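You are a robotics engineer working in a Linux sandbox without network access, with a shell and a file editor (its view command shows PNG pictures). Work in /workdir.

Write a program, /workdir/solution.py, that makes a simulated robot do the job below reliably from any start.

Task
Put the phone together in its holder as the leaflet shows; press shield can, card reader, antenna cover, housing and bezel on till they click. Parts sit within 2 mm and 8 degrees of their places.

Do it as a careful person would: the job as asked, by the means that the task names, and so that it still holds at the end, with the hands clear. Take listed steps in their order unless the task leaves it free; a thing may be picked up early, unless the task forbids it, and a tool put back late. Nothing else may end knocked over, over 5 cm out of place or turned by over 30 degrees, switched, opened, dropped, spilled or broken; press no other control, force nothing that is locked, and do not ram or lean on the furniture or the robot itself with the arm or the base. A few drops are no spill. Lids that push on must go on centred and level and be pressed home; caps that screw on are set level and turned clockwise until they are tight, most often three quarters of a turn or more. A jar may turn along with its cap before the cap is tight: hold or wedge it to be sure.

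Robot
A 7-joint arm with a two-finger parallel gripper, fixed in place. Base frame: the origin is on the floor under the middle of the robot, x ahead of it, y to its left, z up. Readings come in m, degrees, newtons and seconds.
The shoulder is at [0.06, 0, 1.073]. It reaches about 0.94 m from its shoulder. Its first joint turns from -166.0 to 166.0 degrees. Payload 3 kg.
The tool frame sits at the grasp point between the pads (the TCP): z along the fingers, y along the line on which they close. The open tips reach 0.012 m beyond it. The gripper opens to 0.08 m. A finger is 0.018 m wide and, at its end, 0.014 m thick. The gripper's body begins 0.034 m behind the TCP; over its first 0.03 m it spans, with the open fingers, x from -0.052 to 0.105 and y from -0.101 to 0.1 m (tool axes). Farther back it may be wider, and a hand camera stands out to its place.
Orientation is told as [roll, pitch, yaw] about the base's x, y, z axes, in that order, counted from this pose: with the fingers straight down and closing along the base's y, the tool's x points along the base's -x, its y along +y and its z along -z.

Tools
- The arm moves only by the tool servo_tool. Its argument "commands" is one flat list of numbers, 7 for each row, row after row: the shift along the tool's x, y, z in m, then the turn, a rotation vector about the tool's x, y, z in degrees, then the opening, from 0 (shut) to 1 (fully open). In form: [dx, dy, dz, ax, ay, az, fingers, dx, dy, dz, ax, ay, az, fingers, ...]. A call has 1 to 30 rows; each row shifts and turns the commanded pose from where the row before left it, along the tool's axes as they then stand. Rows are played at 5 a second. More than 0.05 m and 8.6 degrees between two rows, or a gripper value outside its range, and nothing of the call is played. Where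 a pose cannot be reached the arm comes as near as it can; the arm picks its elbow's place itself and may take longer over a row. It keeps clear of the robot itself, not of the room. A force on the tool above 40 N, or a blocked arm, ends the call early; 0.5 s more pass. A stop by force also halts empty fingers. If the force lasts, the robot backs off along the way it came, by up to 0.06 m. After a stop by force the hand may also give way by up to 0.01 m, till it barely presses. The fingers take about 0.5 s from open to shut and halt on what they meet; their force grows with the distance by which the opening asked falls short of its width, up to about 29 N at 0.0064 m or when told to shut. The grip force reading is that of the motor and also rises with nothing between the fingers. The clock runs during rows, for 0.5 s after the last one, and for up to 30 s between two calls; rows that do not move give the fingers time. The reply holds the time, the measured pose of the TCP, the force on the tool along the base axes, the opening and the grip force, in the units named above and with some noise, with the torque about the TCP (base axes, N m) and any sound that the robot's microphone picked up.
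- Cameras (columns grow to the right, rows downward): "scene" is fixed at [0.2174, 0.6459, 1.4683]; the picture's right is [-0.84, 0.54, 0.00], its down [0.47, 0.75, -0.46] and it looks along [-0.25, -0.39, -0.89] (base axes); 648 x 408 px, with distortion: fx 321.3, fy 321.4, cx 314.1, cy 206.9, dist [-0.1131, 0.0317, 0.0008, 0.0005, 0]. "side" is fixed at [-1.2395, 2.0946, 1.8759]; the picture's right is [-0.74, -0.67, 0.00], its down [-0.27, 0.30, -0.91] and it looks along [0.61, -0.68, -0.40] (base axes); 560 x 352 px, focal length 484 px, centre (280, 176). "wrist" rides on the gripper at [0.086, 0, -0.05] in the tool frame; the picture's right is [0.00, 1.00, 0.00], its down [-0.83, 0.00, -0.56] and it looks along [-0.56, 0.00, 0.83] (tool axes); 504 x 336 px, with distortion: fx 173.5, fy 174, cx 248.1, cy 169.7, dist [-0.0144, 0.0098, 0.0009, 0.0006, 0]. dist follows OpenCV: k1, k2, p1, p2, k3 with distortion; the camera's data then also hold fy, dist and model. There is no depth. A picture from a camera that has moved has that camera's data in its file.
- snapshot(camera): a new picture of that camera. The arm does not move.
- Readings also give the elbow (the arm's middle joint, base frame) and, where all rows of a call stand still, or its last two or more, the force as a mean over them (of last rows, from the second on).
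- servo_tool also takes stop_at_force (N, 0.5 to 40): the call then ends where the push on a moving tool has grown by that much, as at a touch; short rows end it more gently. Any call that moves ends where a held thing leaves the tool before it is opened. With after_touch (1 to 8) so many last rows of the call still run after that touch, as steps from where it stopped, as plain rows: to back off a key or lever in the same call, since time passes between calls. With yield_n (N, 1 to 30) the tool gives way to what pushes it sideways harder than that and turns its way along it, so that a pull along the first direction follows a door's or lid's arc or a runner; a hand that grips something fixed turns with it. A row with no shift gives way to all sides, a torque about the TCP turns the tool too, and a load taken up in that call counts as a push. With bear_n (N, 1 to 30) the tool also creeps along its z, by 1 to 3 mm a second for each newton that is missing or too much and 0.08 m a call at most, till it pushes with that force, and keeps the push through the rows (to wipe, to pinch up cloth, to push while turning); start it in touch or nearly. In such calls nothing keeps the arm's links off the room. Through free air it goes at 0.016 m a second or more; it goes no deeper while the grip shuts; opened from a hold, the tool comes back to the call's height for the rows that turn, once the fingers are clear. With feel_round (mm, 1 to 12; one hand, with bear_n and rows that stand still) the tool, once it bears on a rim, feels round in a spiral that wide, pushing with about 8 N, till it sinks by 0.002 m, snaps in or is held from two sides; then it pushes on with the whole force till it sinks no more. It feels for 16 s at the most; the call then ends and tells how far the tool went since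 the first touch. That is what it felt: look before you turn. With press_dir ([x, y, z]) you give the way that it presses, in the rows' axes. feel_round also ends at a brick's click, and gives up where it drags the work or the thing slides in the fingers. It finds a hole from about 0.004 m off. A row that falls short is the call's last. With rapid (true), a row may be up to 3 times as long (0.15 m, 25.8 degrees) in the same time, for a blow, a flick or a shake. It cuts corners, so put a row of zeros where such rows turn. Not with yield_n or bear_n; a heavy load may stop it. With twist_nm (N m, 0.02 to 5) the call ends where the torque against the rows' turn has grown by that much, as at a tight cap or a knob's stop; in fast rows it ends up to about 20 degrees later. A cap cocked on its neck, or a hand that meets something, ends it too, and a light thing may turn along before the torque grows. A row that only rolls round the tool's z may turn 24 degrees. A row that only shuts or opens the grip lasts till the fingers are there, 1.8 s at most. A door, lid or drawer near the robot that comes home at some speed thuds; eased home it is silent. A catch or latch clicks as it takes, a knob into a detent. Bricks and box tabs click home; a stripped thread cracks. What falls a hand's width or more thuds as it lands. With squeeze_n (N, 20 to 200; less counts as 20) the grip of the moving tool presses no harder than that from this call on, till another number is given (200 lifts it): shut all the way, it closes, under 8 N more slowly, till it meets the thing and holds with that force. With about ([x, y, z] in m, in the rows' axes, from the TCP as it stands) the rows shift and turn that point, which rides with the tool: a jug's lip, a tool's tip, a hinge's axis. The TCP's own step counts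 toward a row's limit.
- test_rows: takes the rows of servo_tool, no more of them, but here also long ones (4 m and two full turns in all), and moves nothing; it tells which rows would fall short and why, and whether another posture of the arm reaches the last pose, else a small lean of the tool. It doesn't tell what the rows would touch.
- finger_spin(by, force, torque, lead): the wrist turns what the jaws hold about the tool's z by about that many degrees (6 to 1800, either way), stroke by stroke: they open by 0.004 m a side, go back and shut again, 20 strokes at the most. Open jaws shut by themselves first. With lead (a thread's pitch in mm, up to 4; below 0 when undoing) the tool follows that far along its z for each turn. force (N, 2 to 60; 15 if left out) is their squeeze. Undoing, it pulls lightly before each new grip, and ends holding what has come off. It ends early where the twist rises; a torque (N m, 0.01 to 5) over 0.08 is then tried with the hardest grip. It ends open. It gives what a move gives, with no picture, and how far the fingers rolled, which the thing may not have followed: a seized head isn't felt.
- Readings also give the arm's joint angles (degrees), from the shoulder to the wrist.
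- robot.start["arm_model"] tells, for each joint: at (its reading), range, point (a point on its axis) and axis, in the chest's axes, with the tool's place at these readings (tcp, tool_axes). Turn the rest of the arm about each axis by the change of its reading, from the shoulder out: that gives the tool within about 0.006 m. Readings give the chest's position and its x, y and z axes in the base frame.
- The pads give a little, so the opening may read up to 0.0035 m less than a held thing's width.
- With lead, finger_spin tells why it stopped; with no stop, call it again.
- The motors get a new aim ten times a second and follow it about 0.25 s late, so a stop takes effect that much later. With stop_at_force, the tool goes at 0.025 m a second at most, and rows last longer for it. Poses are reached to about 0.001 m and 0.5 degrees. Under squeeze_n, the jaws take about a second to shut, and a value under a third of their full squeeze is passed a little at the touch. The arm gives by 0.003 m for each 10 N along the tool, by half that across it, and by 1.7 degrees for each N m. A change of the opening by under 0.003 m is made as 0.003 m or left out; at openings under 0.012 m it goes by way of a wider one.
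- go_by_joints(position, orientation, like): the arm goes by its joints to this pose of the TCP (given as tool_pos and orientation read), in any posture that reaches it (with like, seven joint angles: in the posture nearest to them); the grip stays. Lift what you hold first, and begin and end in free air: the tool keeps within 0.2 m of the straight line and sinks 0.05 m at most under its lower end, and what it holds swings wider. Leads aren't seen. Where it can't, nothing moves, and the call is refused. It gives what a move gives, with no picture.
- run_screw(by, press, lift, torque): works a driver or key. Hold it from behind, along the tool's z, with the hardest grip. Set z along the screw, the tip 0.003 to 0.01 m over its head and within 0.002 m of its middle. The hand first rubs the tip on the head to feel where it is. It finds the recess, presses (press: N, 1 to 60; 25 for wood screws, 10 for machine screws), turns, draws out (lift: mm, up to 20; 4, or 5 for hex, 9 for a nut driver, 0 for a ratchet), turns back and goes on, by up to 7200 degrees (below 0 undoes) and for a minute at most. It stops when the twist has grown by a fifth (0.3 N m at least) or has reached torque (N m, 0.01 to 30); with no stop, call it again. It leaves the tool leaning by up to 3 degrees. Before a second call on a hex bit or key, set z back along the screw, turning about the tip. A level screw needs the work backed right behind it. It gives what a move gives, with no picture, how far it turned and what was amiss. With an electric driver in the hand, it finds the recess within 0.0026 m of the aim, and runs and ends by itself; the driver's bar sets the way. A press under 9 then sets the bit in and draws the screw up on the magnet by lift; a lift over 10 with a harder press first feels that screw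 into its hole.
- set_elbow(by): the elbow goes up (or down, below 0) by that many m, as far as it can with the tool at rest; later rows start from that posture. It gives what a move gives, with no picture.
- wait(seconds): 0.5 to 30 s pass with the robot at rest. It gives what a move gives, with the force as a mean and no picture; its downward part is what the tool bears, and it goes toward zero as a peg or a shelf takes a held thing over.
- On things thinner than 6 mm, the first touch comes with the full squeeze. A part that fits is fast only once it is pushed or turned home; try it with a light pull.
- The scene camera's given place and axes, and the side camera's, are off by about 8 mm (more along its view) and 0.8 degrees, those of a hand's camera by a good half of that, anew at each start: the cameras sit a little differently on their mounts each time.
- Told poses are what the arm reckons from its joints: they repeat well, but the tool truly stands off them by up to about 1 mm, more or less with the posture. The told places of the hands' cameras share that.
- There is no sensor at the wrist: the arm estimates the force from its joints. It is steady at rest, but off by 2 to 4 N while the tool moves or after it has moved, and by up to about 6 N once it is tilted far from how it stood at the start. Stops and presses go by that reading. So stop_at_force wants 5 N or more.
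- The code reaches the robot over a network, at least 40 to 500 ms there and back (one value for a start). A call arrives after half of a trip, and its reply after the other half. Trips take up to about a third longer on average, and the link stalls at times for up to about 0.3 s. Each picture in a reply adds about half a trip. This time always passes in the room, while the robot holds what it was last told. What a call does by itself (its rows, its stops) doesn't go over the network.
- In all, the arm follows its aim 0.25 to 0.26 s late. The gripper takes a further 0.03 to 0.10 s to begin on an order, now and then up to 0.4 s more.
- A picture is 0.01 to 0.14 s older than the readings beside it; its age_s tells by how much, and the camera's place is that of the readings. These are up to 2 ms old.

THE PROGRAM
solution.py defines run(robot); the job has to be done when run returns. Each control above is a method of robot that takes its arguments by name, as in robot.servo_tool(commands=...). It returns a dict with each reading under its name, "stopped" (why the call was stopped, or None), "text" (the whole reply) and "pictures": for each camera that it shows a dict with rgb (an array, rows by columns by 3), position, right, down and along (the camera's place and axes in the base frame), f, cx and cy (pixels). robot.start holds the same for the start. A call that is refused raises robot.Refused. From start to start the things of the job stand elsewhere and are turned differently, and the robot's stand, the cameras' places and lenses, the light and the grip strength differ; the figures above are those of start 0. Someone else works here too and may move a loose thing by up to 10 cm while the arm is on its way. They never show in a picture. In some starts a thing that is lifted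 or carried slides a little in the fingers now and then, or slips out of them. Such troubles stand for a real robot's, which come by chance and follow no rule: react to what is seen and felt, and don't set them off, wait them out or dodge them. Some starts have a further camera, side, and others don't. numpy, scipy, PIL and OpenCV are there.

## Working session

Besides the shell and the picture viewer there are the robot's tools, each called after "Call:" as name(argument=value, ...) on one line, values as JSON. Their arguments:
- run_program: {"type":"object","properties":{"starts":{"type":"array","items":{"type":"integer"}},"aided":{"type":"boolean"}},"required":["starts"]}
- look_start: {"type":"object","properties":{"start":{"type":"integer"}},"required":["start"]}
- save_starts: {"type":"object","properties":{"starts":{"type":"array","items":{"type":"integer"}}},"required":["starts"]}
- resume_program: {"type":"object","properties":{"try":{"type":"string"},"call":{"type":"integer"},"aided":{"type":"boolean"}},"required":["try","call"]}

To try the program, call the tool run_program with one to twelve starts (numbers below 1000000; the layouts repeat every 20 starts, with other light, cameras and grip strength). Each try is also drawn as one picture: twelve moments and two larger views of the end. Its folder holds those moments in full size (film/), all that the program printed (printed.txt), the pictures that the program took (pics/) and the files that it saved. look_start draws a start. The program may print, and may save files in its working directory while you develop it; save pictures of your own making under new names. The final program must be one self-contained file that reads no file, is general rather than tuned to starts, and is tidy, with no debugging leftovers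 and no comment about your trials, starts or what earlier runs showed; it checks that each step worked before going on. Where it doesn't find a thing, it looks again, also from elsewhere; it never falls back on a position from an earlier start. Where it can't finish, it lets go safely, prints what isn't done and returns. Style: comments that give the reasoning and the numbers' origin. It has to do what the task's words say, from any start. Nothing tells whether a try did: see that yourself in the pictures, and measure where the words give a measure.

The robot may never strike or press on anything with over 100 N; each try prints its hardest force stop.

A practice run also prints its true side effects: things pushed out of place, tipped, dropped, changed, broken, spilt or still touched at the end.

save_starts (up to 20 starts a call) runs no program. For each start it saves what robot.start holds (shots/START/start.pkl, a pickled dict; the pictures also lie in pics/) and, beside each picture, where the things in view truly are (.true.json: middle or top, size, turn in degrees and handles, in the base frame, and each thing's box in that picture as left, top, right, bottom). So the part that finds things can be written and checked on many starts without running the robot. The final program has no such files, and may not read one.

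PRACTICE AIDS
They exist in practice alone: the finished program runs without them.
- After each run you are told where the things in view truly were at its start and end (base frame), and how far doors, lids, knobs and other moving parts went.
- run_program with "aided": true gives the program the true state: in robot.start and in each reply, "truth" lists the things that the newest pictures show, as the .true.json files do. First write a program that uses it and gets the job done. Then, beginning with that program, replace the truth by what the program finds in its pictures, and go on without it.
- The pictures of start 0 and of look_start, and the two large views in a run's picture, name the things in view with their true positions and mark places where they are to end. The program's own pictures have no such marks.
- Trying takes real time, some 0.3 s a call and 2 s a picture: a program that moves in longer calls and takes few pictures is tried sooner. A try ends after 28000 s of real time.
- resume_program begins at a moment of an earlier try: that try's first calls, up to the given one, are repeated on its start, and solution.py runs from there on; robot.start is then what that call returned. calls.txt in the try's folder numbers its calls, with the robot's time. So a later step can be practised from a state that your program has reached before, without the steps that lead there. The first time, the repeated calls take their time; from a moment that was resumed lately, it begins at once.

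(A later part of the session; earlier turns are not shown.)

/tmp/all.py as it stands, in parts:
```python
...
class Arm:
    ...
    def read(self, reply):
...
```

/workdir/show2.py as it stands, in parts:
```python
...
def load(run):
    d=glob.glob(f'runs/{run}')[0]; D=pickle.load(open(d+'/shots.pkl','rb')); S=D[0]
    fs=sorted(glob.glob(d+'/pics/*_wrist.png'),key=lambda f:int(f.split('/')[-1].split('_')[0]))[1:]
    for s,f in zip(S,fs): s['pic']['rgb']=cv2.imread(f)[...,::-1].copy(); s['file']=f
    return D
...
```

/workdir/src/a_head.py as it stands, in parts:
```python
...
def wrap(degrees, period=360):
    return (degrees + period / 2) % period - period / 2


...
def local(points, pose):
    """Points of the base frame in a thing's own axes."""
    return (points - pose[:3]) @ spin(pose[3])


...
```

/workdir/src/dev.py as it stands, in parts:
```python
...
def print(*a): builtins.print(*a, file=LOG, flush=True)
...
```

```bash
cd /workdir; cat src/e_job.py; cat src/dev.py; cat build.sh
```

```text
# ---------------------------------------------------------------- the job
CRUISE = 63  # the TCP above the mat: the fingertips then pass 7 mm over the finished phone
LIKELY, SURE = 0.5, 0.9  # likenesses: bare mat stays under 0.3, upright parts seen close pass 1.2
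EMPTY = 1.5  # empty fingers read 0, the thinnest part 3
SPRING = 1.3  # a part that clicks rests this much higher till it is pressed
SEATED = 0.8  # touches repeat to 0.5 mm
CHAMFER = 2.1  # on a pocket's chamfer a part stands 1.3 mm to this high, on the ribs higher
# The chamfers catch a part from 1.2 mm off, so the search for a pocket takes steps of that size.
SEARCH = sorted(lattice(*[np.arange(-1, 2)] * 2) * 1.2, key=np.linalg.norm)[:5]


class Job:
    def __init__(self, robot):
        self.robot, self.arm = robot, Arm(robot)
        self.mount = np.zeros(6)
        self.bench = None
        self.held = None  # the grip, while there is a part in it
        self.lead = 0  # how far the held part's underside lies under the fingertips
        self.failed = set()  # grips that met something else
        self.survey_shifts = itertools.cycle(((0, 0), (30, 25), (-30, -25)))  # each time from elsewhere

    # ------------------------------------------------------------ getting about
    def travel(self, tcp, heading, lean=0):
        """Up, over everything and round to this heading; the hand turns only where it has room."""
        arm, bench = self.arm, self.bench
        tcp = np.r_[tcp[:2], max(tcp[2], bench.mat[2] + CRUISE + self.lead)]
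        self.lift()
        start, end = bench.open_spot(arm.tcp), bench.open_spot(tcp)
        if np.linalg.norm(start - arm.tcp) > 2:
            arm.move(start)
        # A leaning hand that turned would swing the whole wrist about, so it turns upright.
        if abs(arm.lean) > 2:
            arm.move(start, arm.heading)
        arm.move(end, heading)
        if lean:
            arm.move(end, heading, lean)
        if np.linalg.norm(tcp - end) > 0:
            arm.move(tcp)

    def lift(self):
        by = self.bench.mat[2] + CRUISE + self.lead - self.arm.tcp[2]
        if by > 3:
            self.arm.rise(by, 10)

    def vantage(self, point, heading, height=CRUISE, back=86):
        """The TCP and heading nearest to those with the point this far behind the TCP."""
        heading = self.arm.turnable(point, heading)
        wish = np.r_[point[:2], self.bench.mat[2] + height] + spin(heading)[:, 0] * back
        tcp = self.bench.open_spot(wish)
        return tcp, self.arm.turnable(tcp, heading), np.linalg.norm(tcp - wish)

    def look(self, point, heading, height=CRUISE, back=86):
        """A picture of the point; with back at 86 the camera is straight above it."""
        self.travel(*self.vantage(point, heading, height, back)[:2])
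        return self.arm.view(self.mount)

    def probe(self, point, heading, doubt=3):
        """Shut fingers feel for a surface expected at this point; by how much it is higher."""
        self.arm.opening = 0
        self.travel(point, heading)
        self.arm.move(point + UP * (TIPS + doubt + 7))
        return self.arm.touch(point[2] + TIPS, beyond=doubt)

    # ------------------------------------------------------------ getting to know the bench
    def find_bench(self):
        """The mat from afar, then the holder and the leaflet from above."""
        arm = self.arm
        views = [View(self.robot.start["pictures"][name]) for name in ("scene", "wrist")]
        mat, fit = find_mat(views)
        dbg('mat', mat, fit)
        # A mat in full view scores about 1; otherwise the hand camera sweeps round the robot.
        for bearing in arm.bearing(arm.tcp) + np.array([0, -45, -90, 45, 90]):
            if fit > 0.6:
                break
            arm.move(np.r_[arm.shoulder[:2] + 450 * spin(bearing)[:2, 0], arm.tcp[2]], bearing)
            views.append(arm.view(self.mount))
            mat, fit = find_mat(views)
        if fit <= 0.6:
            raise Trouble("the mat is nowhere to be seen")
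        mat[3] = arm.bearing(mat) - 90 + wrap(mat[3] - arm.bearing(mat) + 90, 180)
        bench = self.bench = Bench(arm, mat)
        # Across at the present height first: the leaflet stands 265 tall.
        tcp, heading, _ = self.vantage(placed((0, -120, 0), mat), mat[3] + 90, 230)
        arm.move(np.r_[tcp[:2], max(tcp[2], arm.tcp[2])], heading)
        views = [self.look(placed((x, y, 0), mat), mat[3] + 90, 230) for x, y in ((0, -120), (0, -40))]
        edges = outline(HOLDER, 20)
        fits = [climb(lambda poses: edge_score(views[0], edges, poses), mat + (0, 0, 0, turn), (30, 30, 25, 6), (3, 3, 5, 1))
                for turn in (0, 180)]
        dbg('holder', fits)
        bench.set_frame(max(fits, key=lambda fit: fit[1])[0])
        bench.leaflet = find_leaflet(views, bench.mat)[0]
        return views

    def calibrate_camera(self, overviews):
        """The gold dots from four sides give the camera's mount, a touch gives their height."""
        bench = self.bench
        ahead, middle = bench.mat[3] + 90, placed(GOLD_DOTS.mean(0), bench.frame)
        views = [self.look(middle, ahead + turn, back=back) for turn in (-90, 0, 90, 180) for back in (0, 64)]
        self.mount, frame, good = calibrate(views, self.mount, bench.frame)
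        if good < 12:
            raise Trouble("the frame's gold dots do not show")
        bench.set_frame(frame)
        # The empty battery pocket is bare deck; the pictures' guess of its height is good to 10 mm.
        self.arm.opening = 0
        self.travel(middle, ahead + 90)
        self.arm.touch(middle[2] + TIPS, beyond=20)
        self.arm.rise(5)
        self.arm.touch(self.arm.tcp[2] - 5)
        frame[2] = self.arm.tcp[2] - TIPS - DECK
        self.mount, frame, good = calibrate(views, self.mount, frame)
        bench.set_frame(frame)
        bench.leaflet, fit = find_leaflet([view.remount(self.mount) for view in overviews], bench.mat)
        dbg('cal', self, good, fit)

    # ------------------------------------------------------------ finding a part
    def survey(self):
        """Looks all over the bench, and notes the parts that lie upright on the mat."""
        bench, xs = self.bench, (-180, -70, 70, 180)
        stations = ([(x, -130, 90, 90) for x in xs] + [(x, -30, 90, 90) for x in xs[::-1]]
                    + [(-15, -40, 0, CRUISE), (15, 40, 180, CRUISE)] + [(x, 130, 270, 90) for x in xs])
        dx, dy = next(self.survey_shifts)
        views = [self.look(placed((x + dx, y + dy, 0), bench.mat), bench.mat[3] + turn, height)
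                 for x, y, turn, height in stations]
        survey = Survey(views, bench, bench.mat, np.divide(MAT, 2) + (80, 50), 10)
        bench.loose.clear()
        # Best likenesses are dealt first. A faint part shows up once the others are accounted for.
        for _ in range(2):
            for likeness, part, pose in survey.sightings([p for p in PARTS if p not in bench.fitted and p.name not in bench.loose]):
                if likeness > LIKELY and part.name not in bench.loose and not bench.taken(part, pose):
                    bench.loose[part.name] = part, pose
                    dbg('found', part, pose, likeness)
        dbg('survey', self)
        return survey

    def close_up(self, part, pose, heading):
        """A survey of the place from as nearly above it, and as near this heading, as there is room for."""
        back = 86 - max(0, part.radius - 12)  # the picture ends 20 mm behind the spot under the camera
        turn = min(TURNS, key=lambda turn: self.vantage(pose, heading + turn, back=back)[2] + abs(turn) / 6)
        # From so near, markings score 1.5 or more, a plain underside 0.7 at most.
        return Survey([self.look(pose, heading + turn, back=back)], self.bench, pose, (12, 12), part.radius + 2, markings=1)

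    def inspect(self, part, look, pose):
        """A close look where the part seemed to lie in this way; if it is there, it is noted anew."""
        bench, close_ups = self.bench, []
        bench.loose.pop(part.name, None)
        plan = bench.best_grip(look, pose, self.failed)
        # Seen from the heading of the grip, what is left of the camera's errors cancels.
        heading = plan[0].tool(plan[1])[1] if plan else self.arm.heading
        for turn in (0, 90):
            close_ups.append(self.close_up(part, pose, heading + turn))
            for name, (other, was) in bench.loose.items():
                if np.linalg.norm(was[:2] - pose[:2]) < part.radius + other.radius + 30:
                    now, likeness = close_ups[-1].judge(other, was, 2.5)
                    bench.loose[name] = other, now if likeness > SURE else was
            sightings = close_ups[-1].sightings([part], not bench.on_mat(pose))
            if sightings and sightings[0][0] > SURE:
                break
        else:
            sightings = [sighting for view in close_ups for sighting in view.sightings((part, *part.overturned), True)]
        likeness, look, pose = max(sightings, key=lambda sighting: sighting[0], default=(0, look, pose))
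        dbg('found', look, pose, likeness)
        dbg('inspect', self, look, pose, likeness)
        if likeness > LIKELY and not (likeness > SURE and look.seat and bench.on_mat(pose)):
            pose = self.feel(part, look, pose)
        if likeness > LIKELY and pose is not None:
            bench.loose[part.name] = look, pose
        return part.name in bench.loose

    def feel(self, part, look, pose):
        """A doubtful sighting's pose, with its height taken by touch; None if nothing stands there."""
        bench, top = self.bench, pose[:3] + UP * look.height
        for heading in self.arm.heading + TURNS:
            if bench.clearance(top + UP * TIPS, heading, 0, 0, part) > 1:
                high = self.probe(top, heading, 10)
                dbg('feel', self, high, top[2] + high - bench.ground(top))
                if top[2] + high < bench.ground(top) + part.height - 1.2:
                    return None
                return pose + (0, 0, high, 0) if high > 1.5 or not bench.on_mat(pose) else pose
        return pose

    def locate(self, part):
        """The part, the way up that it lies, and its pose."""
        bench = self.bench
        if part.name in bench.loose and self.inspect(part, *bench.loose[part.name]):
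            return bench.loose[part.name]
        survey = self.survey()
        if part.name in bench.loose and self.inspect(part, *bench.loose[part.name]):
            return bench.loose[part.name]
        # It has strayed or fallen over. The holder is full of look-alikes, so they get only half of the looks.
        tried = {False: [], True: []}
        for _, look, pose in survey.sightings((part, *part.overturned), True):
            places = tried[pose[2] > bench.mat[2]]
            if len(places) < 6 and all(np.linalg.norm(pose[:2] - place) > 10 for place in places):
                places.append(pose[:2])
                dbg('try', self, look, pose, _)
                if self.inspect(part, look, pose):
                    return bench.loose[part.name]
        raise Trouble("it is nowhere to be seen")

    # ------------------------------------------------------------ handling a part
    def pick(self, grip, pose):
        arm, part = self.arm, grip.part
        tcp, heading = grip.tool(pose)
        arm.opening = grip.opening
        self.travel(tcp, heading, grip.lean)
        arm.move(tcp + UP * (PLATE_TOP + 6), heading, grip.lean)
        arm.move(tcp + UP * (PLATE_TOP + 2), step=2)
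        high = arm.touch(tcp[2])
        dbg('pick', self, grip, pose, high, tcp)
        del self.bench.loose[part.name]
        if high > (2 if self.bench.on_mat(pose) else part.height - 2):
            self.failed.add(grip)
            raise Trouble("a finger met something beside it")
        floor = tcp[2] + max(high, -1.5)
        # Only a part bound for its seat has to stick out under the fingertips.
        lead = 0.5 if self.bench.rank(grip, pose) is None else max(0.5, part.tip)
        # The joints lag by about 0.5 mm; a second step the same way makes up for the first one's lag.
        for above in (5, 2, 0):
            arm.move(np.r_[tcp[:2], floor + lead + above], step=4)
        arm.grip(0)
        dbg('grip', self, arm.width, arm.tcp[2] - floor, arm.tcp - tcp)
        if arm.width < EMPTY:
            raise Trouble("the fingers are empty")
        if arm.width > grip.span + 3:
            self.failed.add(grip)
            arm.grip(grip.opening)
            raise Trouble("the fingers caught something beside it")
        self.held, self.lead = grip, arm.tcp[2] - floor
        self.failed.clear()

    def release(self):
        """Takes the touch's load off first, or the fingers would sink and wedge as they open."""
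        self.arm.rise(1.5)
        self.arm.grip(min(80, self.arm.width + 4.5))
        self.held, self.lead = None, 0
        self.lift()

    def put_aside(self):
        grip = self.held
        self.lift()
        pose = self.bench.free_pose(grip)
        tcp, heading = grip.tool(pose)
        self.travel(tcp, heading, grip.lean)
        self.arm.move(tcp + UP * (self.lead + 16))
        high = self.arm.touch(tcp[2] + self.lead, beyond=self.lead + 3)
        dbg('aside', self, high)
        self.release()
        self.bench.loose[grip.part.name] = grip.part, pose

    def turn_over(self):
        """Held by one end in leaning fingers, the part hangs aslant once they are upright.

        Drawn over the mat's edge, it then swivels between the pads till it trails behind them.
        """
        arm, grip = self.arm, self.held
        length = grip.part.size[1]
        self.lead = length * np.sin(np.radians(HOOK_LEAN))
        path, heading = self.bench.hook_path(grip)
        self.travel(path[0], heading)
        arm.move(path[0] + UP * 8)
        for tcp in path:
            arm.move(tcp, step=2)
        self.held = Grip(grip.part, grip.turn, -length / 2 - 6, 0, grip.gap)
        dbg('turned', self)

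    def insert(self):
        """Lowers the held part into its place, feeling round for it if need be; whether it went in."""
        arm, grip, part, width = self.arm, self.held, self.held.part, self.arm.width
        tcp, heading = grip.tool(self.bench.seat(part))
        tcp[2] += self.lead + SPRING * part.clicks
        self.travel(tcp, heading)
        dbg('hover', self, part)
        # The pads give by up to 1 mm; any other width means that the part is askew or has slid.
        if abs(arm.width - width) > 0.6 or not -1.8 < arm.width - grip.span < 0.5:
            return False
        arm.move(tcp + UP * 12, heading)
        # A thin part is still on its way down when the fingertips land on the ribs.
        seated = SEATED if part.clicks else max(SEATED, RIBS + 0.5 - self.lead)
        for offset in SEARCH:
            arm.move(np.r_[tcp[:2] + spin(heading)[:2, :2] @ offset, max(arm.tcp[2] - 4, tcp[2] + 6)], step=2.5)
            high = arm.touch(tcp[2])
            dbg('put', self, offset, high, tcp)
            if seated < high < CHAMFER and not arm.snapped:
                # A firmer push makes the arm give sideways; the rest is done once the part is free.
                arm.rise(3)
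                high = arm.touch(tcp[2], beyond=4, force=10)
                dbg('put', self, offset, high, tcp)
            if high < max(seated, CHAMFER) or arm.snapped:
                return True
            if high > RIBS + 2:  # it has tilted in the fingers
                return False
            arm.rise(7)
        return False

    def bring(self, part):
        """One go at taking the part to its place; False where it only got into a better position."""
        bench = self.bench
        look, pose = self.locate(part)
        plan = bench.best_grip(look, pose, self.failed)
        if plan is None:
            self.make_room(part, pose)
            return False
        self.pick(*plan)
        if bench.rank(*plan) is not None:
            if not look.seat:
                self.turn_over()
            elif self.insert():
                self.release()
                return True
        self.put_aside()
        return False

    def make_room(self, part, pose):
        """Puts aside the nearest neighbour that can be gripped."""
        bench = self.bench
        self.failed.clear()
        gaps = {other: np.linalg.norm(bench.loose[other.name][1][:2] - pose[:2]) - other.radius - part.radius
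                for other in PARTS if other != part and other.name in bench.loose}
        for other in sorted(gaps, key=gaps.get):
            plan = gaps[other] < 25 and bench.best_grip(*self.locate(other))
            if plan:
                self.pick(*plan)
                self.put_aside()
                return
        raise Trouble("the fingers have no room beside it")

    # ------------------------------------------------------------ checking and pressing
    def shows_in_place(self, part):
        """Whether the part shows upright within 3 mm and 8 degrees of its place, from one of two sides."""
        seat, heading = self.bench.seat(part), self.arm.heading
        for turn in (0, 90):
            pose, likeness = self.close_up(part, seat, heading + turn).judge(part, seat + (0, 0, SPRING * part.clicks, 0), 3)
            dbg('seat', self, part, local(pose[:3], seat), pose[3] - seat[3], likeness)
            if likeness > LIKELY and abs(wrap(pose[3] - seat[3], part.period)) < 8:
                return True
        return False

    def secure(self, part):
        """Checks the part just put in, and presses it home if it is one that clicks; whether all is well.

        The pockets leave 0.5 mm of play, so a part at the right height is also in the right place.
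        """
        arm, bench, heading = self.arm, self.bench, self.arm.heading
        if self.shows_in_place(part):
            # The fingers keep off the guides at the frame's sides, which are taller than some parts.
            x, y, z = part.seat
            top = placed((np.clip(x, -14.5, 14.5), y, DECK + z + part.height + SPRING * part.clicks), bench.frame)
            high = self.probe(top, heading)
            dbg('top', self, high)
            if SEATED < high < RIBS + 1.5:
                arm.rub()
                high = arm.touch(top[2] + TIPS)
                dbg('rubbed', self, high)
            if not part.clicks and abs(high) < CHAMFER / 2:
                return True
            if part.clicks and abs(high) < CHAMFER:
                arm.press()
        if not arm.snapped:
            bench.loose[part.name] = part, bench.seat(part)
        return arm.snapped

    def fit(self, part):
        """Tries till the part is in; one that fell on its back may take six grips."""
        arm = self.arm
        arm.snapped, troubles = False, 0
        for _ in range(16):
            try:
                self.let_go()
                # What has clicked is home, and must not be pulled at again.
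                if arm.snapped or (self.bring(part) and (arm.snapped or self.secure(part))):
                    self.bench.fitted.append(part)
                    return
            except Trouble as trouble:
                print(f"{part.name}: {trouble}")
                dbg('trouble', self, part)
                troubles += 1
                if troubles > 6:
                    break
        raise Trouble(f"the {part.name} would not go in")

    def let_go(self):
        """Frees the hand after trouble: what it still holds goes on the mat, unless it has clicked in."""
        if self.held and self.arm.width > EMPTY:
            if self.arm.snapped:
                self.release()
            else:
                self.put_aside()
        self.held, self.lead = None, 0
        self.lift()

    def assemble(self):
        bench, uncovered = self.bench, []
        for part in PARTS:
            # A last look at the loose-lying parts that this one is going to hide.
            for other in [other for other in uncovered if overlap(part, bench.seat(part), other, bench.seat(other))]:
                uncovered.remove(other)
                if not self.shows_in_place(other):
                    bench.fitted.remove(other)
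                    self.fit(other)
            self.fit(part)
            if not part.clicks:
                uncovered.append(part)

    def run(self):
        try:
            self.calibrate_camera(self.find_bench())
            self.assemble()
        except Trouble as trouble:
            fitted = self.bench.fitted if self.bench else []
            print(f"Stopped: {trouble}. Not fitted:", ", ".join(part.name for part in PARTS if part not in fitted))
        if self.bench:
            with suppress(Trouble):
                self.let_go()
                self.arm.rise(60, 20)


def run(robot):
    Job(robot).run()


# ================= development only =================
import pickle, time, traceback
np.set_printoptions(suppress=True, linewidth=200, precision=1)
import builtins
LOG = open('log.txt', 'w')
def print(*a): builtins.print(*a, file=LOG, flush=True)
TRUTH, SHOTS, STATE = {}, [], {'clock': 0, 'calls': 0}
class Spy:
    def __init__(s, robot):
        s.r = robot; s.start = robot.start; s.Refused = robot.Refused; s.note(robot.start)
    def note(s, r):
        for t in r.get('truth') or []: TRUTH[t['name']] = t
        STATE['clock'] = r.get('clock', STATE['clock']); STATE['calls'] += 1; s.last = r if 'wrist_force' in r else s.last
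        if 'heard' in r['text'] and 'snap' not in r['text']: print('   HEARD', [l for l in r['text'].split('\n') if 'heard' in l])
        if 'out of reach' in r['text'] or (r.get('stopped') and 'as was asked' not in r['stopped']): print('   STOP', [l for l in r['text'].split('\n') if 'reach' in l or 'stopped' in l], r['joint angles'], r['orientation'])
        return r
    def servo_tool(s, **k): return s.note(s.r.servo_tool(**k))
    def snapshot(s, **k): return s.note(s.r.snapshot(**k))
_view = Arm.view
def view(self, mount):
    v = _view(self, mount)
    SHOTS.append(dict(pic={k: x for k, x in v.picture.items() if k != 'rgb'}, tcp=v.tcp, axes=v.tool_axes, mount=mount, truth=dict(TRUTH), width=self.width, call=STATE['calls'] - 1))
    return v
Arm.view = view
def tp(name):
    t = TRUTH.get(name)
    return None if t is None else np.r_[np.array(t['centre'][:2]) * 1000, t['foot_top_z'][0] * 1000, t['yaw']]
def terr(name, pose, period=360):
    t = tp(name)
    if t is None: return ''
    return '%s %.0f t%d' % (local(t[:3], pose), wrap(t[3] - pose[3], period), TRUTH[name]['tilt'])
def sight(J, p, q, like):
    n = p.name; t = tp(n); true = '' if t is None else ' true at %s t%d' % (np.round(local(t[:3], J.bench.mat)), TRUTH[n]['tilt'])
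    return '%s %s %s like %.2f at %s' % (n, 'up' if p.seat else 'over', p.size, like, np.round(local(q[:3], J.bench.mat))) + true
def dbg(kind, *a):
    if kind == 'found':
        STATE.setdefault('like', {})[a[0].name] = a[2]; return
    if kind == 'marks':
        STATE['marks'] = a[1]; return
    J = a[0]; out = None
    if kind == 'cal':
        l = TRUTH.get('phone leaflet'); e = ''
        if l:
            lt = np.r_[(np.array(l['centre']) * 1000 - spin(l['yaw'])[:, 1] * 96.5)[:2], 740, l['yaw']]; e = (local(J.bench.leaflet[:3], lt)[:2], round(J.bench.leaflet[3] - lt[3], 1))
        out = (a[1], J.mount, J.bench.frame, terr('phone frame', J.bench.frame), 'leaf', round(a[2], 2), e); STATE['job'] = J
    elif kind == 'survey':
        STATE['missing'] = [p.name for p in PARTS if p.name not in J.bench.loose and p not in J.bench.fitted]
        out = ['missing', STATE['missing'], 'low', [(n, round(float(STATE['like'][n]), 2)) for n in J.bench.loose if STATE['like'][n] < .8]]
        out += [(p.name, terr(p.name, q, p.period)) for p, q in J.bench.loose.values() if tp(p.name) is not None and np.hypot(*(tp(p.name) - q)[:2]) > 3]
    elif kind in ('inspect', 'try'):
        if kind == 'inspect' and a[1].seat and J.bench.on_mat(a[2]) and a[3] > SURE: return
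        out = [sight(J, *a[1:])]
    elif kind == 'turned': out = ('w %.1f' % J.arm.width,)
    elif kind == 'pick':
        g = a[1]; out = (g.part.name.upper(), 'like %.2f' % STATE['like'][g.part.name], 't%g s%g l%g g%g' % (g.turn, g.shift, g.lean, g.gap), J.bench.rank(g, a[2]), terr(g.part.name, a[2], g.part.period), 'floor %.1f' % a[3], (J.arm.tcp - a[4])[:2])
    elif kind == 'grip': out = ('w %.1f lead %.1f' % a[1:3], a[3][:2])
    elif kind == 'hover': out = ('w %.1f' % J.arm.width,)
    elif kind == 'put': out = (a[1], 'high %.1f' % a[2], ((J.arm.tcp - a[3]) @ spin(J.bench.frame[3]))[:2])
    elif kind == 'seat': out = (a[2][:2], '%.1f like %.2f' % a[3:5], 'm%.1f' % STATE['marks'], terr(a[1].name, J.bench.seat(a[1]), a[1].period))
    elif kind in ('aside', 'top', 'rubbed', 'feel'): out = np.round(a[1:], 1)
    elif kind == 'trouble': out = ('w %.1f' % J.arm.width, local(J.arm.tcp, J.bench.mat))
    else: out = a
    print('%4d %3d p%d %s' % (STATE['clock'], STATE['calls'] - 1, len(SHOTS), kind), *out)
_run = run
def run(robot):
    t0 = time.time()
    try: _run(Spy(robot))
    except Exception: print(traceback.format_exc()[-900:])
    J = STATE.get('job')
    pickle.dump((SHOTS, J and J.bench.frame, J and J.bench.leaflet), open('shots.pkl', 'wb'))
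    builtins.print('END', round(time.time() - t0), 's real', STATE['clock'], 's sim', STATE['calls'], 'calls')
#!/bin/bash
cd /workdir
cat src/a_head.py src/b_vision.py src/b_survey.py src/c_arm.py src/d_plan.py src/e_job.py > /tmp/all.py
if [ "$1" = final ]; then grep -v '^ *dbg(' /tmp/all.py > solution.py; else cat /tmp/all.py src/dev.py $1 > solution.py; fi
python -c "import ast;ast.parse(open('/workdir/solution.py').read())"; wc -l solution.py
```

```bash
cd /workdir; ls runs | tail -15; cat z2.py zoom.py summ.py sub.py mkexp.py x2.py; cut -c1-190 runs/023_start112/log.txt | head -150
```

```text
020_start14
020_start3
020_start9
021_start14
022_start14
023_start100
023_start101
023_start102
023_start103
023_start104
023_start105
023_start107
023_start109
023_start111
023_start112
import sys
sys.argv=sys.argv[:1]+sys.argv[1:]
from zoom import *
def crops(run,items,half=22,cols=6,px=220):
    S,V,fr,leaf=loadrun(run); ims=[];lab=[]
    for i,name in items:
        v=V[i-1]; t=S[i-1]['truth'][name]; c=np.r_[np.array(t['centre'][:2])*1000,t['foot_top_z'][1]*1000,fr[3]]
        g=np.linspace(-half,half,px); pts=lattice(g,g,[0]).reshape(px,px,3)
        ims.append(np.clip(v.sample(v.rgb,placed(pts,c))*1.3,0,255).astype(np.uint8).transpose(1,0,2)[::-1,:,::-1]); lab.append(f"{i} t{t['tilt']}")
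    sheet(ims,min(cols,len(ims)),'v/a.png',1,lab)
if __name__=='__main__': crops(sys.argv[1],eval(sys.argv[2]),*[int(a) for a in sys.argv[3:]])
"""zoom.py RUN half idx[:x,y,z] ... : rectified crops in the frame's axes"""
import sys,pickle,glob
exec(open('src/a_head.py').read()+open('src/b_vision.py').read())
from sheet import sheet
def loadrun(run):
    d=glob.glob(f'runs/{run}*')[0]; S,fr,leaf=pickle.load(open(d+'/shots.pkl','rb'))
    fs=sorted(glob.glob(d+'/pics/*_wrist.png')); fs=fs[len(fs)-len(S):]
    V=[HandView(dict(s['pic'],rgb=cv2.imread(f)[...,::-1].copy()),s['tcp'],s['axes'],s['mount']) for s,f in zip(S,fs)]
    return S,V,fr,leaf
if __name__=='__main__':
    S,V,fr,leaf=loadrun(sys.argv[1]); half=float(sys.argv[2]); ims=[];lab=[]; c=[0,0,30]
    for a in sys.argv[3:]:
        i,_,p=a.partition(':'); v=V[int(i)-1]; lab.append(i)
        if p=='raw': ims.append(np.uint8(np.clip(v.rgb*1.2,0,255))[...,::-1]); continue
        if p: c=[float(x) for x in p.split(',')]
        g=np.linspace(-half,half,330); pts=lattice(g+c[0],g+c[1],[c[2]]).reshape(len(g),len(g),3)
        ims.append(np.clip(v.sample(v.rgb,placed(pts,fr))*1.3,0,255).astype(np.uint8).transpose(1,0,2)[::-1,:,::-1])
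    sheet(ims,min(4,len(ims)),'v/a.png',1,lab)
import sys,glob,re
for d in sorted(glob.glob('runs/*')):
    if int(d[5:8])<int(sys.argv[1]) or (len(sys.argv)>2 and int(d[5:8])>int(sys.argv[2])): continue
    print('==',d); cur=''; w=0
    for l in open(d+'/log.txt'):
        l=l.rstrip(); t=l.split(); k=t[3] if len(t)>3 and t[0].isdigit() else None; show=k is None
        num=lambda key:float(re.search(key+r' *(-?[\d.]+)',l).group(1))
        if k=='pick': cur=l[l.index('pick')+5:l.index('like')].lower(); show=abs(num('floor'))>1.1 or num('like')<1.1
        if k=='grip': w=num(' w')
        if k=='hover': show=abs(num(' w')-w)>0.25
        if k=='put': show=num('high')>(2.1 if 'board' in cur else 1.5) or num('high')<-1.3 or '[0. 0.] high' not in l
        if k=='seat': v=[float(x) for x in re.findall(r'-?\d+\.?\d*',l[l.index('seat'):])]; show=max(abs(v[0]),abs(v[1]))>1.2 or abs(v[2])>3 or v[3]<0.9 or v[4]<1.3 or not l.endswith('t0') and 't' in l[-4:]
        if k=='top': v=float(t[4].strip('[]') or t[5].strip('[]')); show=abs(v)>.8
        if k=='pressed': v=re.findall(r'-?\d+\.?\d*',l[l.index('pressed'):]); show=float(v[0])>.7 or float(v[1])!=1
        if k=='aside': show=abs(float(t[4]))>1.3
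        if k in('trouble','inspect','try','feel','turned','rubbed','chaos'): show=True
        if k=='press': show=t[-1]!='True' or float(t[4])>16
        if k=='survey': show='missing [] low []'!=l[l.index('missing'):].strip()
        if k=='cal': l=l[l.index('leaf'):]; show=num('leaf')<.7
        if 'STOP' in l: l=l[:75]
        if show: print('  ',cur[:9] if k not in('pick','cal','survey') else '',re.sub(r'\s+',' ',l.replace('np.float64','').replace('array',''))[:200])
def sub(f,*pairs):
    f='/workdir/src/'+f; s=open(f).read()
    for a,b in pairs:
        assert s.count(a)==1,(f,a,s.count(a))
        s=s.replace(a,b)
    open(f,'w').write(s)
"""mkexp.py RUN body.py : builds solution.py that restores the calibration of RUN and runs body(J)"""
import sys,pickle,glob,subprocess
d=glob.glob(f'runs/{sys.argv[1]}*')[0]; S,fr,leaf=pickle.load(open(d+'/shots.pkl','rb'))[:3]
st=pickle.load(open('shots/%d/start.pkl'%(int(d.split('start')[1])%20),'rb'))
open('/tmp/exp.py','w').write(open(sys.argv[2]).read()+f'''
P={{p.name.split()[-1] if p.name.split()[-1]!='camera' else p.name.split()[0]:p for p in PARTS}}
def tr(J,*names):
    out=[]
    for n in names:
        p=P[n]; out.append(n+' '+terr(p.name,J.bench.seat(p),p.period))
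    return ' | '.join(out)
def _run(robot):
    robot.start=dict(robot.start,arm_model={{'point':{st['arm_model']['point']}}})
    J=Job(robot); STATE['job']=J; J.mount=np.array({S[-1]['mount'].tolist()}); J.bench=Bench(J.arm,np.array({fr.tolist()})); J.bench.leaflet=np.array({leaf.tolist()})
    J.arm.opening=0 if robot.start['finger_force']>10 else J.arm.width
    body(J)
''')
subprocess.run(['./build.sh','/tmp/exp.py'])
def roll(J,grip):
    arm,bench,part=J.arm,J.bench,grip.part
    length=part.size[grip.turn//90%2]
    radius=length-part.height/2-1
    # the grip point: at the fingers' forward corner
    opts=[]
    for end in (1,-1):
        for y in range(-90,61,15):
            heading=bench.mat[3]+90-90*end
            edge=placed((end*MAT[0]/2,y,0),bench.mat)
            path=[edge+spin(heading)[:,0]*(radius*np.cos(a)-7)+UP*(TIPS+max(2,radius*np.sin(a)-4-part.height*.6)) for a in np.radians(np.arange(30,151,10))]
            opts.append((min(10,min(bench.clearance(t,heading,0,grip.span,part) for t in path[::4]))-np.linalg.norm(edge-arm.tcp)/200,heading,path))
    m,heading,path=max(opts,key=lambda o:o[0])
    start=path[0]+spin(heading)[:,0]*6
    J.travel(start,heading); arm.move(start+UP*8); arm.move(start,step=2)
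    def s(tag):
        arm.view(J.mount); t=TRUTH[part.name]; print('  ',tag,'w %.1f'%arm.width,'tilt',t['tilt'],(np.array(t['centre'])*1000-arm.tcp)@spin(heading),J.robot.last['wrist_force'])
    s('start %.1f'%m)
    for i,t in enumerate(path):
        arm.move(t,step=2)
        if i%4==0: s(i)
    J.lift(); s('up')
def body(J):
    a=J.arm; b=J.bench
    b.set_frame(b.frame); b.mat[3]=a.bearing(b.mat)-90+wrap(b.mat[3]-a.bearing(b.mat)+90,180)
    J.survey()
    for n in NAMES:
        p=P[n]
        try:
            J.locate(p); pose=b.loose[p]
            opts=[]
            for turn in range(0,360,90):
                L=p.size[turn//90%2]
                for lean in (36,30):
                    g=Grip(p,turn,L/2-3,lean,4); opts.append((min(4,b.grip_room(g,pose))+lean/30-abs(L-17)/10,g))
            r,g=max(opts,key=lambda o:o[0])
            if b.grip_room(g,pose)<1: print(n,'no grip'); continue
            J.pick(g,pose); roll(J,g)
            pose=b.free_pose(Grip(p,g.turn,-p.size[g.turn//90%2]/2-6,0,4)); tcp,h=Grip(p,g.turn,-p.size[g.turn//90%2]/2-6,0,4).tool(pose)
            J.travel(tcp,h); a.move(tcp+UP*25); hi=a.touch(tcp[2]+10,beyond=12); J.release(); b.loose[p]=pose
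            J.look(pose,h); t=TRUTH[p.name]; print(n,'DONE high %.1f'%(hi+10),'tilt',t['tilt'],terr(p.name,pose),'pic',len(SHOTS)); b.loose[p]=np.r_[tp(p.name)[:2],b.mat[2],t['yaw']]
            J.look(b.loose[p],h+90)
        except Trouble as e:
            print(n,'trouble',e); J.let_go()
NAMES=['reader','can','earpiece','small','port','motor','board','bezel']
   0   0 p0 mat [256. 496. 735. 132.] 1.0239744
   8   5 p2 holder [(array([251.1, 502.4, 748.8, -45.1]), np.float64(2.0397408419278253)), (array([251.1, 502.4, 748.8, 134.9]), np.float64(1.957575710021296))]
  71  25 p10 cal 21 [ 1.1 -0.6  3.2  0.8 -0.5 -0.2] [251.2 505.5 747.2 -45.1] [-0.4  0.2 17.8] 0 t0 leaf 0.99 (array([1.6, 4.4]), np.float64(0.9))
 116  54 p24 survey missing [] low []
 161  60 p25 pick SMALL CAMERA like 1.70 t0 s0 l0 g4 0 [ 0.1 -0.3 -0.2] 0 t0 floor 0.0 [ 0.7 -0. ]
 167  64 p25 grip w 10.1 lead 2.6 [0.2 0.1]
 177  66 p25 hover w 10.1
 182  69 p25 put [0. 0.] high 1.8 [-0.1 -0.2]
 187  71 p25 put [0. 0.] high 1.4 [-0.   0.6]
 193  76 p26 seat [-0.1  0.4] 0.0 like 1.75 m2.5 [-0.7  0.  -0.2] 0 t0
 202  79 p26 top -0.1
 217  86 p27 pick MAIN CAMERA like 2.28 t0 s0 l0 g4 0 [-0.2 -0.5 -0.2] -1 t0 floor 0.0 [-0.1  0.4]
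 223  90 p27 grip w 12.9 lead 2.9 [ 0.3 -0.1]
 227  92 p27 hover w 12.9
 234  95 p27 put [0. 0.] high -0.4 [0.  0.4]
 240 100 p28 seat [-0.7 -0.6] 0.4 like 2.23 m2.9 [-0.3  0.7 -0.2] 0 t0
 248 103 p28 top -0.1
 266 110 p29 pick EARPIECE like 2.97 t180 s0 l0 g4 0 [ 0.1 -0.7 -0.2] 0 t0 floor -0.1 [0.4 0.1]
 272 114 p29 grip w 9.1 lead 2.4 [0.5 0.2]
 277 116 p29 hover w 9.1
 284 119 p29 put [0. 0.] high 0.1 [-0.3  0.1]
 290 124 p30 seat [-0.6 -0. ] 1.0 like 2.19 m2.4 [-0.5  0.1 -0.2] 1 t0
 299 127 p30 top -0.2
 315 134 p31 pick CHARGING PORT like 1.73 t180 s0 l0 g4 0 [ 0.1 -0.1 -0.2] -0 t0 floor 0.4 [-0.   0.3]
 321 138 p31 grip w 17.1 lead 2.1 [0.4 0.6]
 327 140 p31 hover w 17.1
 332 143 p31 put [0. 0.] high 2.4 [0.3 0. ]
 337 146 p31 put [-1.2  0. ] high 2.4 [1.4 0. ]
 344 149 p31 put [ 0.  -1.2] high 1.4 [-0.5  1.1]
 349 151 p31 put [ 0.  -1.2] high 0.3 [-0.5  0.4]
 356 156 p32 seat [ 0.4 -0.2] 0.3 like 1.62 m2.0 [-0.  -0.1 -0.2] 0 t0
 363 159 p32 top -0.3
 378 166 p33 pick LOUDSPEAKER like 1.03 t90 s-4.5 l0 g4 None [ 55.3 -41.3  -0.2] 2 t0 floor 0.0 [-0.4 -0.2]
 385 170 p33 grip w 0.0 lead 0.9 [-0.3  0.1]
loudspeaker: the fingers are empty
 385 170 p33 trouble w 0.0 [  48.7 -106.2   13. ]
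 429 199 p47 survey missing [] low []
 467 205 p48 pick LOUDSPEAKER like 1.19 t180 s0 l0 g4 0 [-0.2  0.1 -0.2] 0 t0 floor 0.0 [-0.1  0.1]
 473 209 p48 grip w 17.1 lead 2.4 [-0.1  0. ]
 478 211 p48 hover w 17.1
 484 214 p48 put [0. 0.] high 1.1 [-0.3  0.8]
 489 216 p48 put [0. 0.] high -0.3 [-0.5  0.6]
 496 221 p49 seat [-0.2  0.9] 0.5 like 1.24 m2.1 [-0.5  0.6 -0.2] 0 t0
 504 224 p49 top -0.2
 520 231 p50 pick HAPTIC MOTOR like 2.10 t0 s3.5 l0 g4 0 [ 0.  -0.6 -0.2] -0 t0 floor -0.1 [-0.4 -0.2]
 526 235 p50 grip w 17.1 lead 2.7 [0.4 0.4]
 538 238 p50 hover w 17.1
 544 241 p50 put [0. 0.] high -0.1 [-0.2  0.5]
 551 246 p51 seat [0.1 0.5] 0.0 like 1.90 m2.6 [ 0.3  0.7 -0.2] 0 t0
 558 249 p51 top -0.1
 561 252 p52 seat [-0.1  0.2] 0.0 like 2.02 m2.5 [-0.  -0.1 -0.2] 0 t0
 564 254 p53 seat [-1.6  2.1] 90.8 like 0.65 m2.5 [-0.5  0.6 -0.2] 0 t0
 568 256 p54 seat [-1.7  1.9] 89.7 like 0.64 m2.1 [-0.5  0.6 -0.2] 0 t0
 611 284 p68 survey missing ['loudspeaker'] low []
 611 284 p68 try loudspeaker up [20 18] like 0.86 at [-14. -48.  28.] true at [-15. -48.  27.] t0
 645 286 p69 inspect loudspeaker up [20 18] like 1.17 at [-14. -48.  28.] true at [-15. -48.  27.] t0
 655 289 p69 feel -1.2 5.3
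 666 294 p69 pick LOUDSPEAKER like 1.17 t0 s0 l0 g4 None [0.2 0.  0. ] -0 t0 floor 0.1 [-0.  -0.2]
 672 298 p69 grip w 23.4 lead 0.3 [0.4 0. ]
loudspeaker: the fingers caught something beside it
 674 299 p69 trouble w 26.2 [-14.1 -47.6  39.3]
 719 328 p83 survey missing [] low [('loudspeaker', 0.69)] ('loudspeaker', '[222.8 -56.   26.8] 0 t0')
 758 332 p85 inspect loudspeaker over [20.   5.5] like 0.59 at [ 198. -113.    0.] true at [-14. -49.  27.] t0
 772 336 p85 feel -9.2 8.8
 786 342 p85 pick LOUDSPEAKER like 0.59 t90 s-0.25 l36 g4 -10 [212.3 -64.1  26.8] 0 t0 floor -0.1 [-0.6 -0.6]
 793 346 p85 grip w 0.0 lead 0.6 [-0.4 -0.7]
loudspeaker: the fingers are empty
 793 346 p85 trouble w 0.0 [ 198.7 -114.7   15.6]
 844 376 p99 survey missing ['loudspeaker'] low []
 844 376 p99 try loudspeaker up [20 18] like 0.86 at [-14. -47.  28.] true at [-14. -49.  27.] t0
 878 378 p100 inspect loudspeaker up [20 18] like 1.29 at [-14. -48.  28.] true at [-14. -49.  27.] t0
 888 381 p100 feel -1.2 5.3
 898 386 p100 pick LOUDSPEAKER like 1.29 t180 s0 l0 g4 None [ 0.5 -0.3  0. ] 0 t0 floor 0.2 [ 0.4 -0.1]
 904 390 p100 grip w 23.4 lead 0.9 [0.9 0.1]
loudspeaker: the fingers caught something beside it
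 906 391 p100 trouble w 26.2 [-13.8 -47.5  40. ]
 951 420 p114 survey missing ['loudspeaker'] low []
 951 420 p114 try loudspeaker up [20 18] like 0.90 at [-14. -49.  28.] true at [-14. -49.  27.] t0
 991 424 p116 inspect loudspeaker up [20 18] like 1.60 at [-15. -49.  28.] true at [-14. -49.  27.] t0
1000 427 p116 feel 2.0 8.5
1014 432 p116 pick LOUDSPEAKER like 1.60 t0 s3 l0 g4 None [ 0.  -0.7 -3.2] 1 t0 floor -0.7 [-0.1  0.4]
1020 436 p116 grip w 17.1 lead 0.2 [-0.3  0.5]
1029 440 p116 aside 2.4
1048 449 p117 pick LOUDSPEAKER like 1.17 t180 s0 l0 g4 0 [-0.3 -0.3 -0.2] 0 t0 floor 0.2 [0.5 0.2]
1054 453 p117 grip w 17.1 lead 1.9 [-0.4 -0.4]
1058 455 p117 hover w 17.1
1062 458 p117 put [0. 0.] high 7.7 [0.1 0.7]
1073 462 p117 aside -0.1
1091 471 p118 pick LOUDSPEAKER like 1.12 t180 s0 l0 g4 0 [ 0.1 -0.2 -0.2] 0 t0 floor -0.2 [0.1 0. ]
1097 475 p118 grip w 17.1 lead 2.4 [-0.2  0. ]
1101 477 p118 hover w 17.1
1108 480 p118 put [0. 0.] high 0.1 [-0.  -0.2]
1115 485 p119 seat [-1.5  1. ] 90.5 like 0.61 m1.7 [ 0.2 -0.1 -0.2] 0 t0
1119 487 p120 seat [ 0.1 -0.3] 0.0 like 1.71 m2.8 [ 0.2 -0.1 -0.2] 0 t0
1130 490 p120 top 0.0
1133 493 p121 seat [-0.8  0.3] 0.3 like 1.71 m2.3 [-1.8 -0.1 -0.2] 0 t21
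1149 499 p122 pick ANTENNA COVER like 1.30 t0 s5 l0 g2 1 [-0.2 -0.2 -0.2] 0 t0 floor -0.1 [0.4 0.4]
1155 503 p122 grip w 17.1 lead 1.6 [ 0.3 -0.3]
1166 506 p122 hover w 17.1
1173 509 p122 put [0. 0.] high -0.3 [0.1 0.3]
1179 514 p123 seat [ 0.3 -0.5] -0.2 like 1.73 m2.5 [-0.4 -0.8  1.3] 0 t0
1187 517 p123 top 0.0
   STOP ['stopped in row 4: the force on the tool passed its limit at 40 N (the readings are from after the stop); the commanded pose is now the measured one'] [87.1, 23.3, -13.4, 136.6, 14.
1197 523 p123 press 9.0 0.7 True
1213 530 p124 pick MAIN BOARD like 2.19 t270 s0 l0 g4 0 [-0.2  0.2 -0.2] 0 t0 floor 0.1 [-0.6  0.5]
1219 534 p124 grip w 49.0 lead 1.2 [-0.   0.2]
1230 537 p124 hover w 49.0
1236 540 p124 put [0. 0.] high 1.3 [ 0.1 -0. ]
1243 545 p125 seat [0.1 0.1] -0.2 like 2.11 m3.1 [-0.5 -0.2 -0.2] 0 t0
1251 548 p125 top -0.1
1254 551 p126 seat [0.  0.2] -0.4 like 2.07 m3.1 [-0.5 -0.2 -0.2] 0 t0
1269 557 p127 pick SHIELD CAN like 2.20 t90 s0 l0 g4 0 [-0.2  0.4 -0.2] 0 t0 floor 0.1 [-0.2 -0.2]
1275 561 p127 grip w 26.2 lead 1.5 [-0.2  0.3]
1283 563 p127 hover w 26.2
1291 566 p127 put [0. 0.] high -1.0 [0.1 0.3]
1297 571 p128 seat [-0.1 -0. ] -1.5 like 2.16 m2.9 [-0.4 -0.2  1. ] -1 t0
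1306 574 p128 top 0.3
1316 580 p128 press 9.0 13.9 True
1336 588 p129 pick CARD READER like 2.26 t0 s0 l0 g4 0 [-0.2  0.1 -0.2] -0 t0 floor 0.1 [0.7 0.7]
1342 592 p129 grip w 16.1 lead 1.2 [0.5 0.5]
1347 594 p129 hover w 16.1
1354 597 p129 put [0. 0.] high -0.5 [0.4 0.4]
1361 602 p130 seat [-0.2  0.3] -0.9 like 2.12 m2.6 [-0.1  0.6  1. ] -1 t0
1369 605 p130 top 0.3
1372 607 p130 press 3.0 4.3 True
1395 615 p131 pick POUCH BATTERY like 1.22 t90 s0 l0 g4 0 [-0.3 -0.6 -0.2] -0 t0 floor 0.2 [ 0.5 -0.1]
1401 619 p131 grip w 46.9 lead 2.2 [-0.4  0. ]
1406 621 p131 hover w 46.9
1412 624 p131 put [0. 0.] high 0.3 [0.1 0.4]
1418 629 p132 seat [ 1.  -0.1] -0.5 like 1.61 m3.0 [ 0.3  0.  -0.2] -1 t0
1428 632 p132 top -0.1
1431 635 p133 seat [ 0.7 -0.2] -0.4 like 1.81 m2.5 [ 0.7  0.  -0.2] -1 t0
1434 637 p134 seat [ 0.3 -0.1] -0.4 like 2.28 m2.9 [ 0.4  0.  -0.2] 0 t0
1436 639 p135 seat [-1.2  0.8] -0.3 like -0.18 m1.4 [ 53.2  -9.8 -27.2] -10 t90
1440 641 p136 seat [ 0.7 -1.2] 1.0 like 0.00 m0.9 [ 53.2  -9.8 -27.2] -10 t90
1484 669 p150 survey missing ['earpiece'] low []
1484 669 p150 try earpiece over [16  6] like 2.69 at [69. 43.  0.] true at [69. 43. -0.] t90
1523 673 p152 inspect earpiece over [16  6] like 3.12 at [69. 43.  0.] true at [69. 43. -0.] t90
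1533 676 p152 feel -0.2 9.8
1547 681 p152 pick EARPIECE like 3.12 t0 s0 l0 g4 None [ 0.5 -0.3 -0.2] 0 t90 floor 0.1 [0.5 0. ]
1553 685 p152 grip w 5.3 lead 0.8 [-0.5 -0.3]
1564 689 p152 aside -0.9
1578 696 p154 inspect earpiece over [16  6] like 3.11 at [85. 43.  0.] true at [84. 43. -0.] t90
1587 699 p154 feel -0.1 9.9
1604 705 p154 pick EARPIECE like 3.11 t90 s0 l36 g4 -10 [-0.3 -0.  -0.2] 0 t90 floor 0.0 [0.7 0.4]
1610 709 p154 grip w 15.4 lead 0.9 [0.5 0.1]
1635 723 p154 turned w 15.4
1646 727 p154 aside -1.5
1658 734 p156 inspect earpiece over [10 16] like 3.12 at [200.  42.   0.] true at [200.  42.  -0.] t180
1667 737 p156 feel -0.2 5.8
```

```bash
cd /workdir; cat > tr.py <<'E'
"""tr.py RUN name : where the truth says the thing was, whenever it changes"""
import sys,pickle,glob
exec(open('src/a_head.py').read())
d=glob.glob(f'runs/{sys.argv[1]}*')[0]; S,fr,leaf=pickle.load(open(d+'/shots.pkl','rb'))
for name in sys.argv[2:]:
    last=None
    for i,s in enumerate(S):
        t=s['truth'].get(name)
        if not t: continue
        p=np.round(local(np.r_[np.array(t['centre'][:2])*1000,t['foot_top_z'][0]*1000],fr),1); cur=(*p,round(wrap(t['yaw']-fr[3])),t['tilt'])
        if last is None or np.abs(np.subtract(cur,last)).max()>0.4: print(name,'p%d call %d'%(i+1,s['call']),*cur)
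        last=cur
E
python tr.py 023_start112 earpiece "haptic motor"; python tr.py 023_start100 "antenna cover" "pouch battery"; grep -n -B6 -A8 "row 1:" runs/023_start100/log.txt | cut -c1-260 | head -60
```

```text
earpiece p1 call 3 124.8 -116.3 -0.2 -59 0
earpiece p30 call 124 15.1 52.6 26.8 1 0
earpiece p70 call 302 15.1 52.6 26.8 0 0
earpiece p117 call 445 21.4 50.4 28.8 -64 0
earpiece p119 call 485 22.1 49.7 28.8 -64 0
earpiece p121 call 493 21.4 50.4 28.8 -64 0
earpiece p123 call 514 22.1 49.7 28.8 -64 0
earpiece p124 call 526 23.5 49.7 28.8 -60 0
earpiece p125 call 545 68.8 42.7 -0.2 -10 90
earpiece p153 call 694 84.4 42.7 -0.2 -10 90
earpiece p155 call 732 199.6 42.1 -0.2 -90 180
earpiece p157 call 771 208.1 43.6 -0.2 0 0
earpiece p158 call 793 85.8 51.2 -0.2 -180 0
earpiece p159 call 815 85.1 51.9 -0.2 0 0
earpiece p161 call 859 85.8 51.2 -0.2 -180 0
earpiece p162 call 881 84.4 51.2 -0.2 0 0
earpiece p163 call 903 85.8 51.2 -0.2 -180 0
earpiece p164 call 919 15.1 52.6 26.8 -2 0
earpiece p179 call 964 15.1 52.6 26.8 0 0
earpiece p194 call 1009 15.1 49.7 27.8 -35 15
earpiece p210 call 1053 15.8 50.4 27.8 -33 13
earpiece p225 call 1102 83.6 56.2 -0.2 -43 0
earpiece p226 call 1124 85.8 51.2 -0.2 0 0
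haptic motor p1 call 3 202.5 -25.7 -0.2 88 0
haptic motor p51 call 246 18.0 -47.8 26.8 -180 0
haptic motor p70 call 302 18.0 -49.3 26.8 -180 0
haptic motor p117 call 445 15.9 -48.6 26.8 -180 21
haptic motor p123 call 514 17.3 -48.6 26.8 -180 0
haptic motor p124 call 526 17.3 -48.6 26.8 179 0
haptic motor p125 call 545 17.3 -48.6 26.8 -180 0
haptic motor p179 call 964 17.3 -48.6 26.8 -179 0
haptic motor p194 call 1009 17.3 -48.6 26.8 -180 0
haptic motor p210 call 1053 18.0 -47.8 26.8 -180 0
haptic motor p225 call 1102 17.3 -48.6 26.8 -180 0
antenna cover p1 call 3 -68.6 -104.8 -0.2 -12 0
antenna cover p76 call 374 -68.6 -102.0 -0.2 -12 0
antenna cover p91 call 420 -0.6 -48.4 33.8 180 0
antenna cover p92 call 431 -0.6 -48.4 32.8 180 0
antenna cover p120 call 607 0.1 -47.7 32.8 180 0
antenna cover p127 call 653 -0.6 -48.4 32.8 180 0
antenna cover p128 call 671 0.8 -48.4 32.8 180 0
pouch battery p1 call 3 -100.1 60.0 -0.2 0 0
pouch battery p100 call 535 -54.2 16.8 -0.2 -1 38
pouch battery p119 call 589 114.7 12.9 -0.2 -3 0
pouch battery p120 call 607 -0.6 -8.8 26.8 0 0
pouch battery p128 call 671 0.9 -8.8 26.8 0 0
68- 755 347 p72 hover w 17.0
69- 760 350 p72 put [0. 0.] high 0.8 [ 0.5 -0.1]
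70- 766 355 p73 seat [2.5 0. ] 0.3 like 1.09 m2.2 [ 0.6  0.1 -0.2] -0 t0
71- 774 358 p73 top -0.1
72- 777 361 p74 seat [0.2 0. ] 0.0 like 1.87 m2.5 [ 0.   0.1 -0.2] -0 t0
73- 794 367 p75 pick ANTENNA COVER like 1.33 t0 s0 l0 g4 0 [-0.6 -0.2 -0.2] -0 t0 floor 0.1 [ 0.2 -0.1]
74:   STOP ['stopped in row 1: the force on the tool passed its limit at 40 N (the readings are from after the stop); the commanded pose is now the measured one'] [47.4, 30.9, 21.9, 133.2, -33.3, 20.9, -25.0] [-0.2, 0.1, 122.9]
75:antenna cover: stopped in row 1: the force on the tool passed its limit at 40 N (the readings are from after the stop); the commanded pose is now the measured one
76- 799 371 p75 trouble w 4.1 [ -69.6 -104.1   15.9]
77- 840 400 p89 survey missing [] low []
78- 883 406 p90 pick ANTENNA COVER like 1.39 t0 s0 l0 g4 0 [-0.4 -0.4 -0.2] -0 t0 floor 0.2 [-0.1 -0. ]
79- 888 410 p90 grip w 17.0 lead 0.7 [-0.4  0.1]
80- 896 412 p90 hover w 17.0
81- 902 415 p90 put [0. 0.] high 0.0 [0.  0.5]
82- 907 420 p91 seat [-0.5  0.2] -0.1 like 1.61 m2.4 [-0.6  0.1  1.3] -0 t0
83- 915 423 p91 top 0.0
```

```bash
cd /workdir; for r in 100 101 102 103 104 105 107 109 111 112; do echo $r $(grep "pick LOUD" runs/023_start$r/log.txt | awk '{print $3,$7}' | head -3) '|' $(grep -A6 "pick LOUD" runs/023_start$r/log.txt | grep seat | awk '{print $3}' | head -2); done; cat sheet.py
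```

```text
100 p35 1.55 p56 1.15 p71 1.05 | p36 p73
101 p34 1.78 p35 1.10 | p36
102 p35 1.09 |
103 p34 1.53 p35 1.32 p36 1.74 | p37
104 p35 1.60 p36 1.63 | p37
105 p34 1.17 | p35 p36
107 p34 1.03 p35 1.85 p38 1.65 | p36 p37
109 |
111 p34 1.80 | p35
112 p33 1.03 p48 1.19 p69 1.17 | p49 p119
import cv2, numpy as np, sys
def sheet(files, cols, out, scale=1.0, labels=None):
    ims=[cv2.imread(f) if isinstance(f,str) else f for f in files]
    ims=[cv2.resize(i,None,fx=scale,fy=scale,interpolation=cv2.INTER_CUBIC if scale>1 else cv2.INTER_AREA) for i in ims]
    h=max(i.shape[0] for i in ims); w=max(i.shape[1] for i in ims)
    rows=(len(ims)+cols-1)//cols
    S=np.zeros((rows*h,cols*w,3),np.uint8)
    for k,i in enumerate(ims):
        i=i.copy()
        cv2.putText(i,str(labels[k] if labels else k),(3,14),0,0.5,(0,255,255),1)
        S[k//cols*h:k//cols*h+i.shape[0],k%cols*w:k%cols*w+i.shape[1]]=i
    cv2.imwrite(out,S)
```

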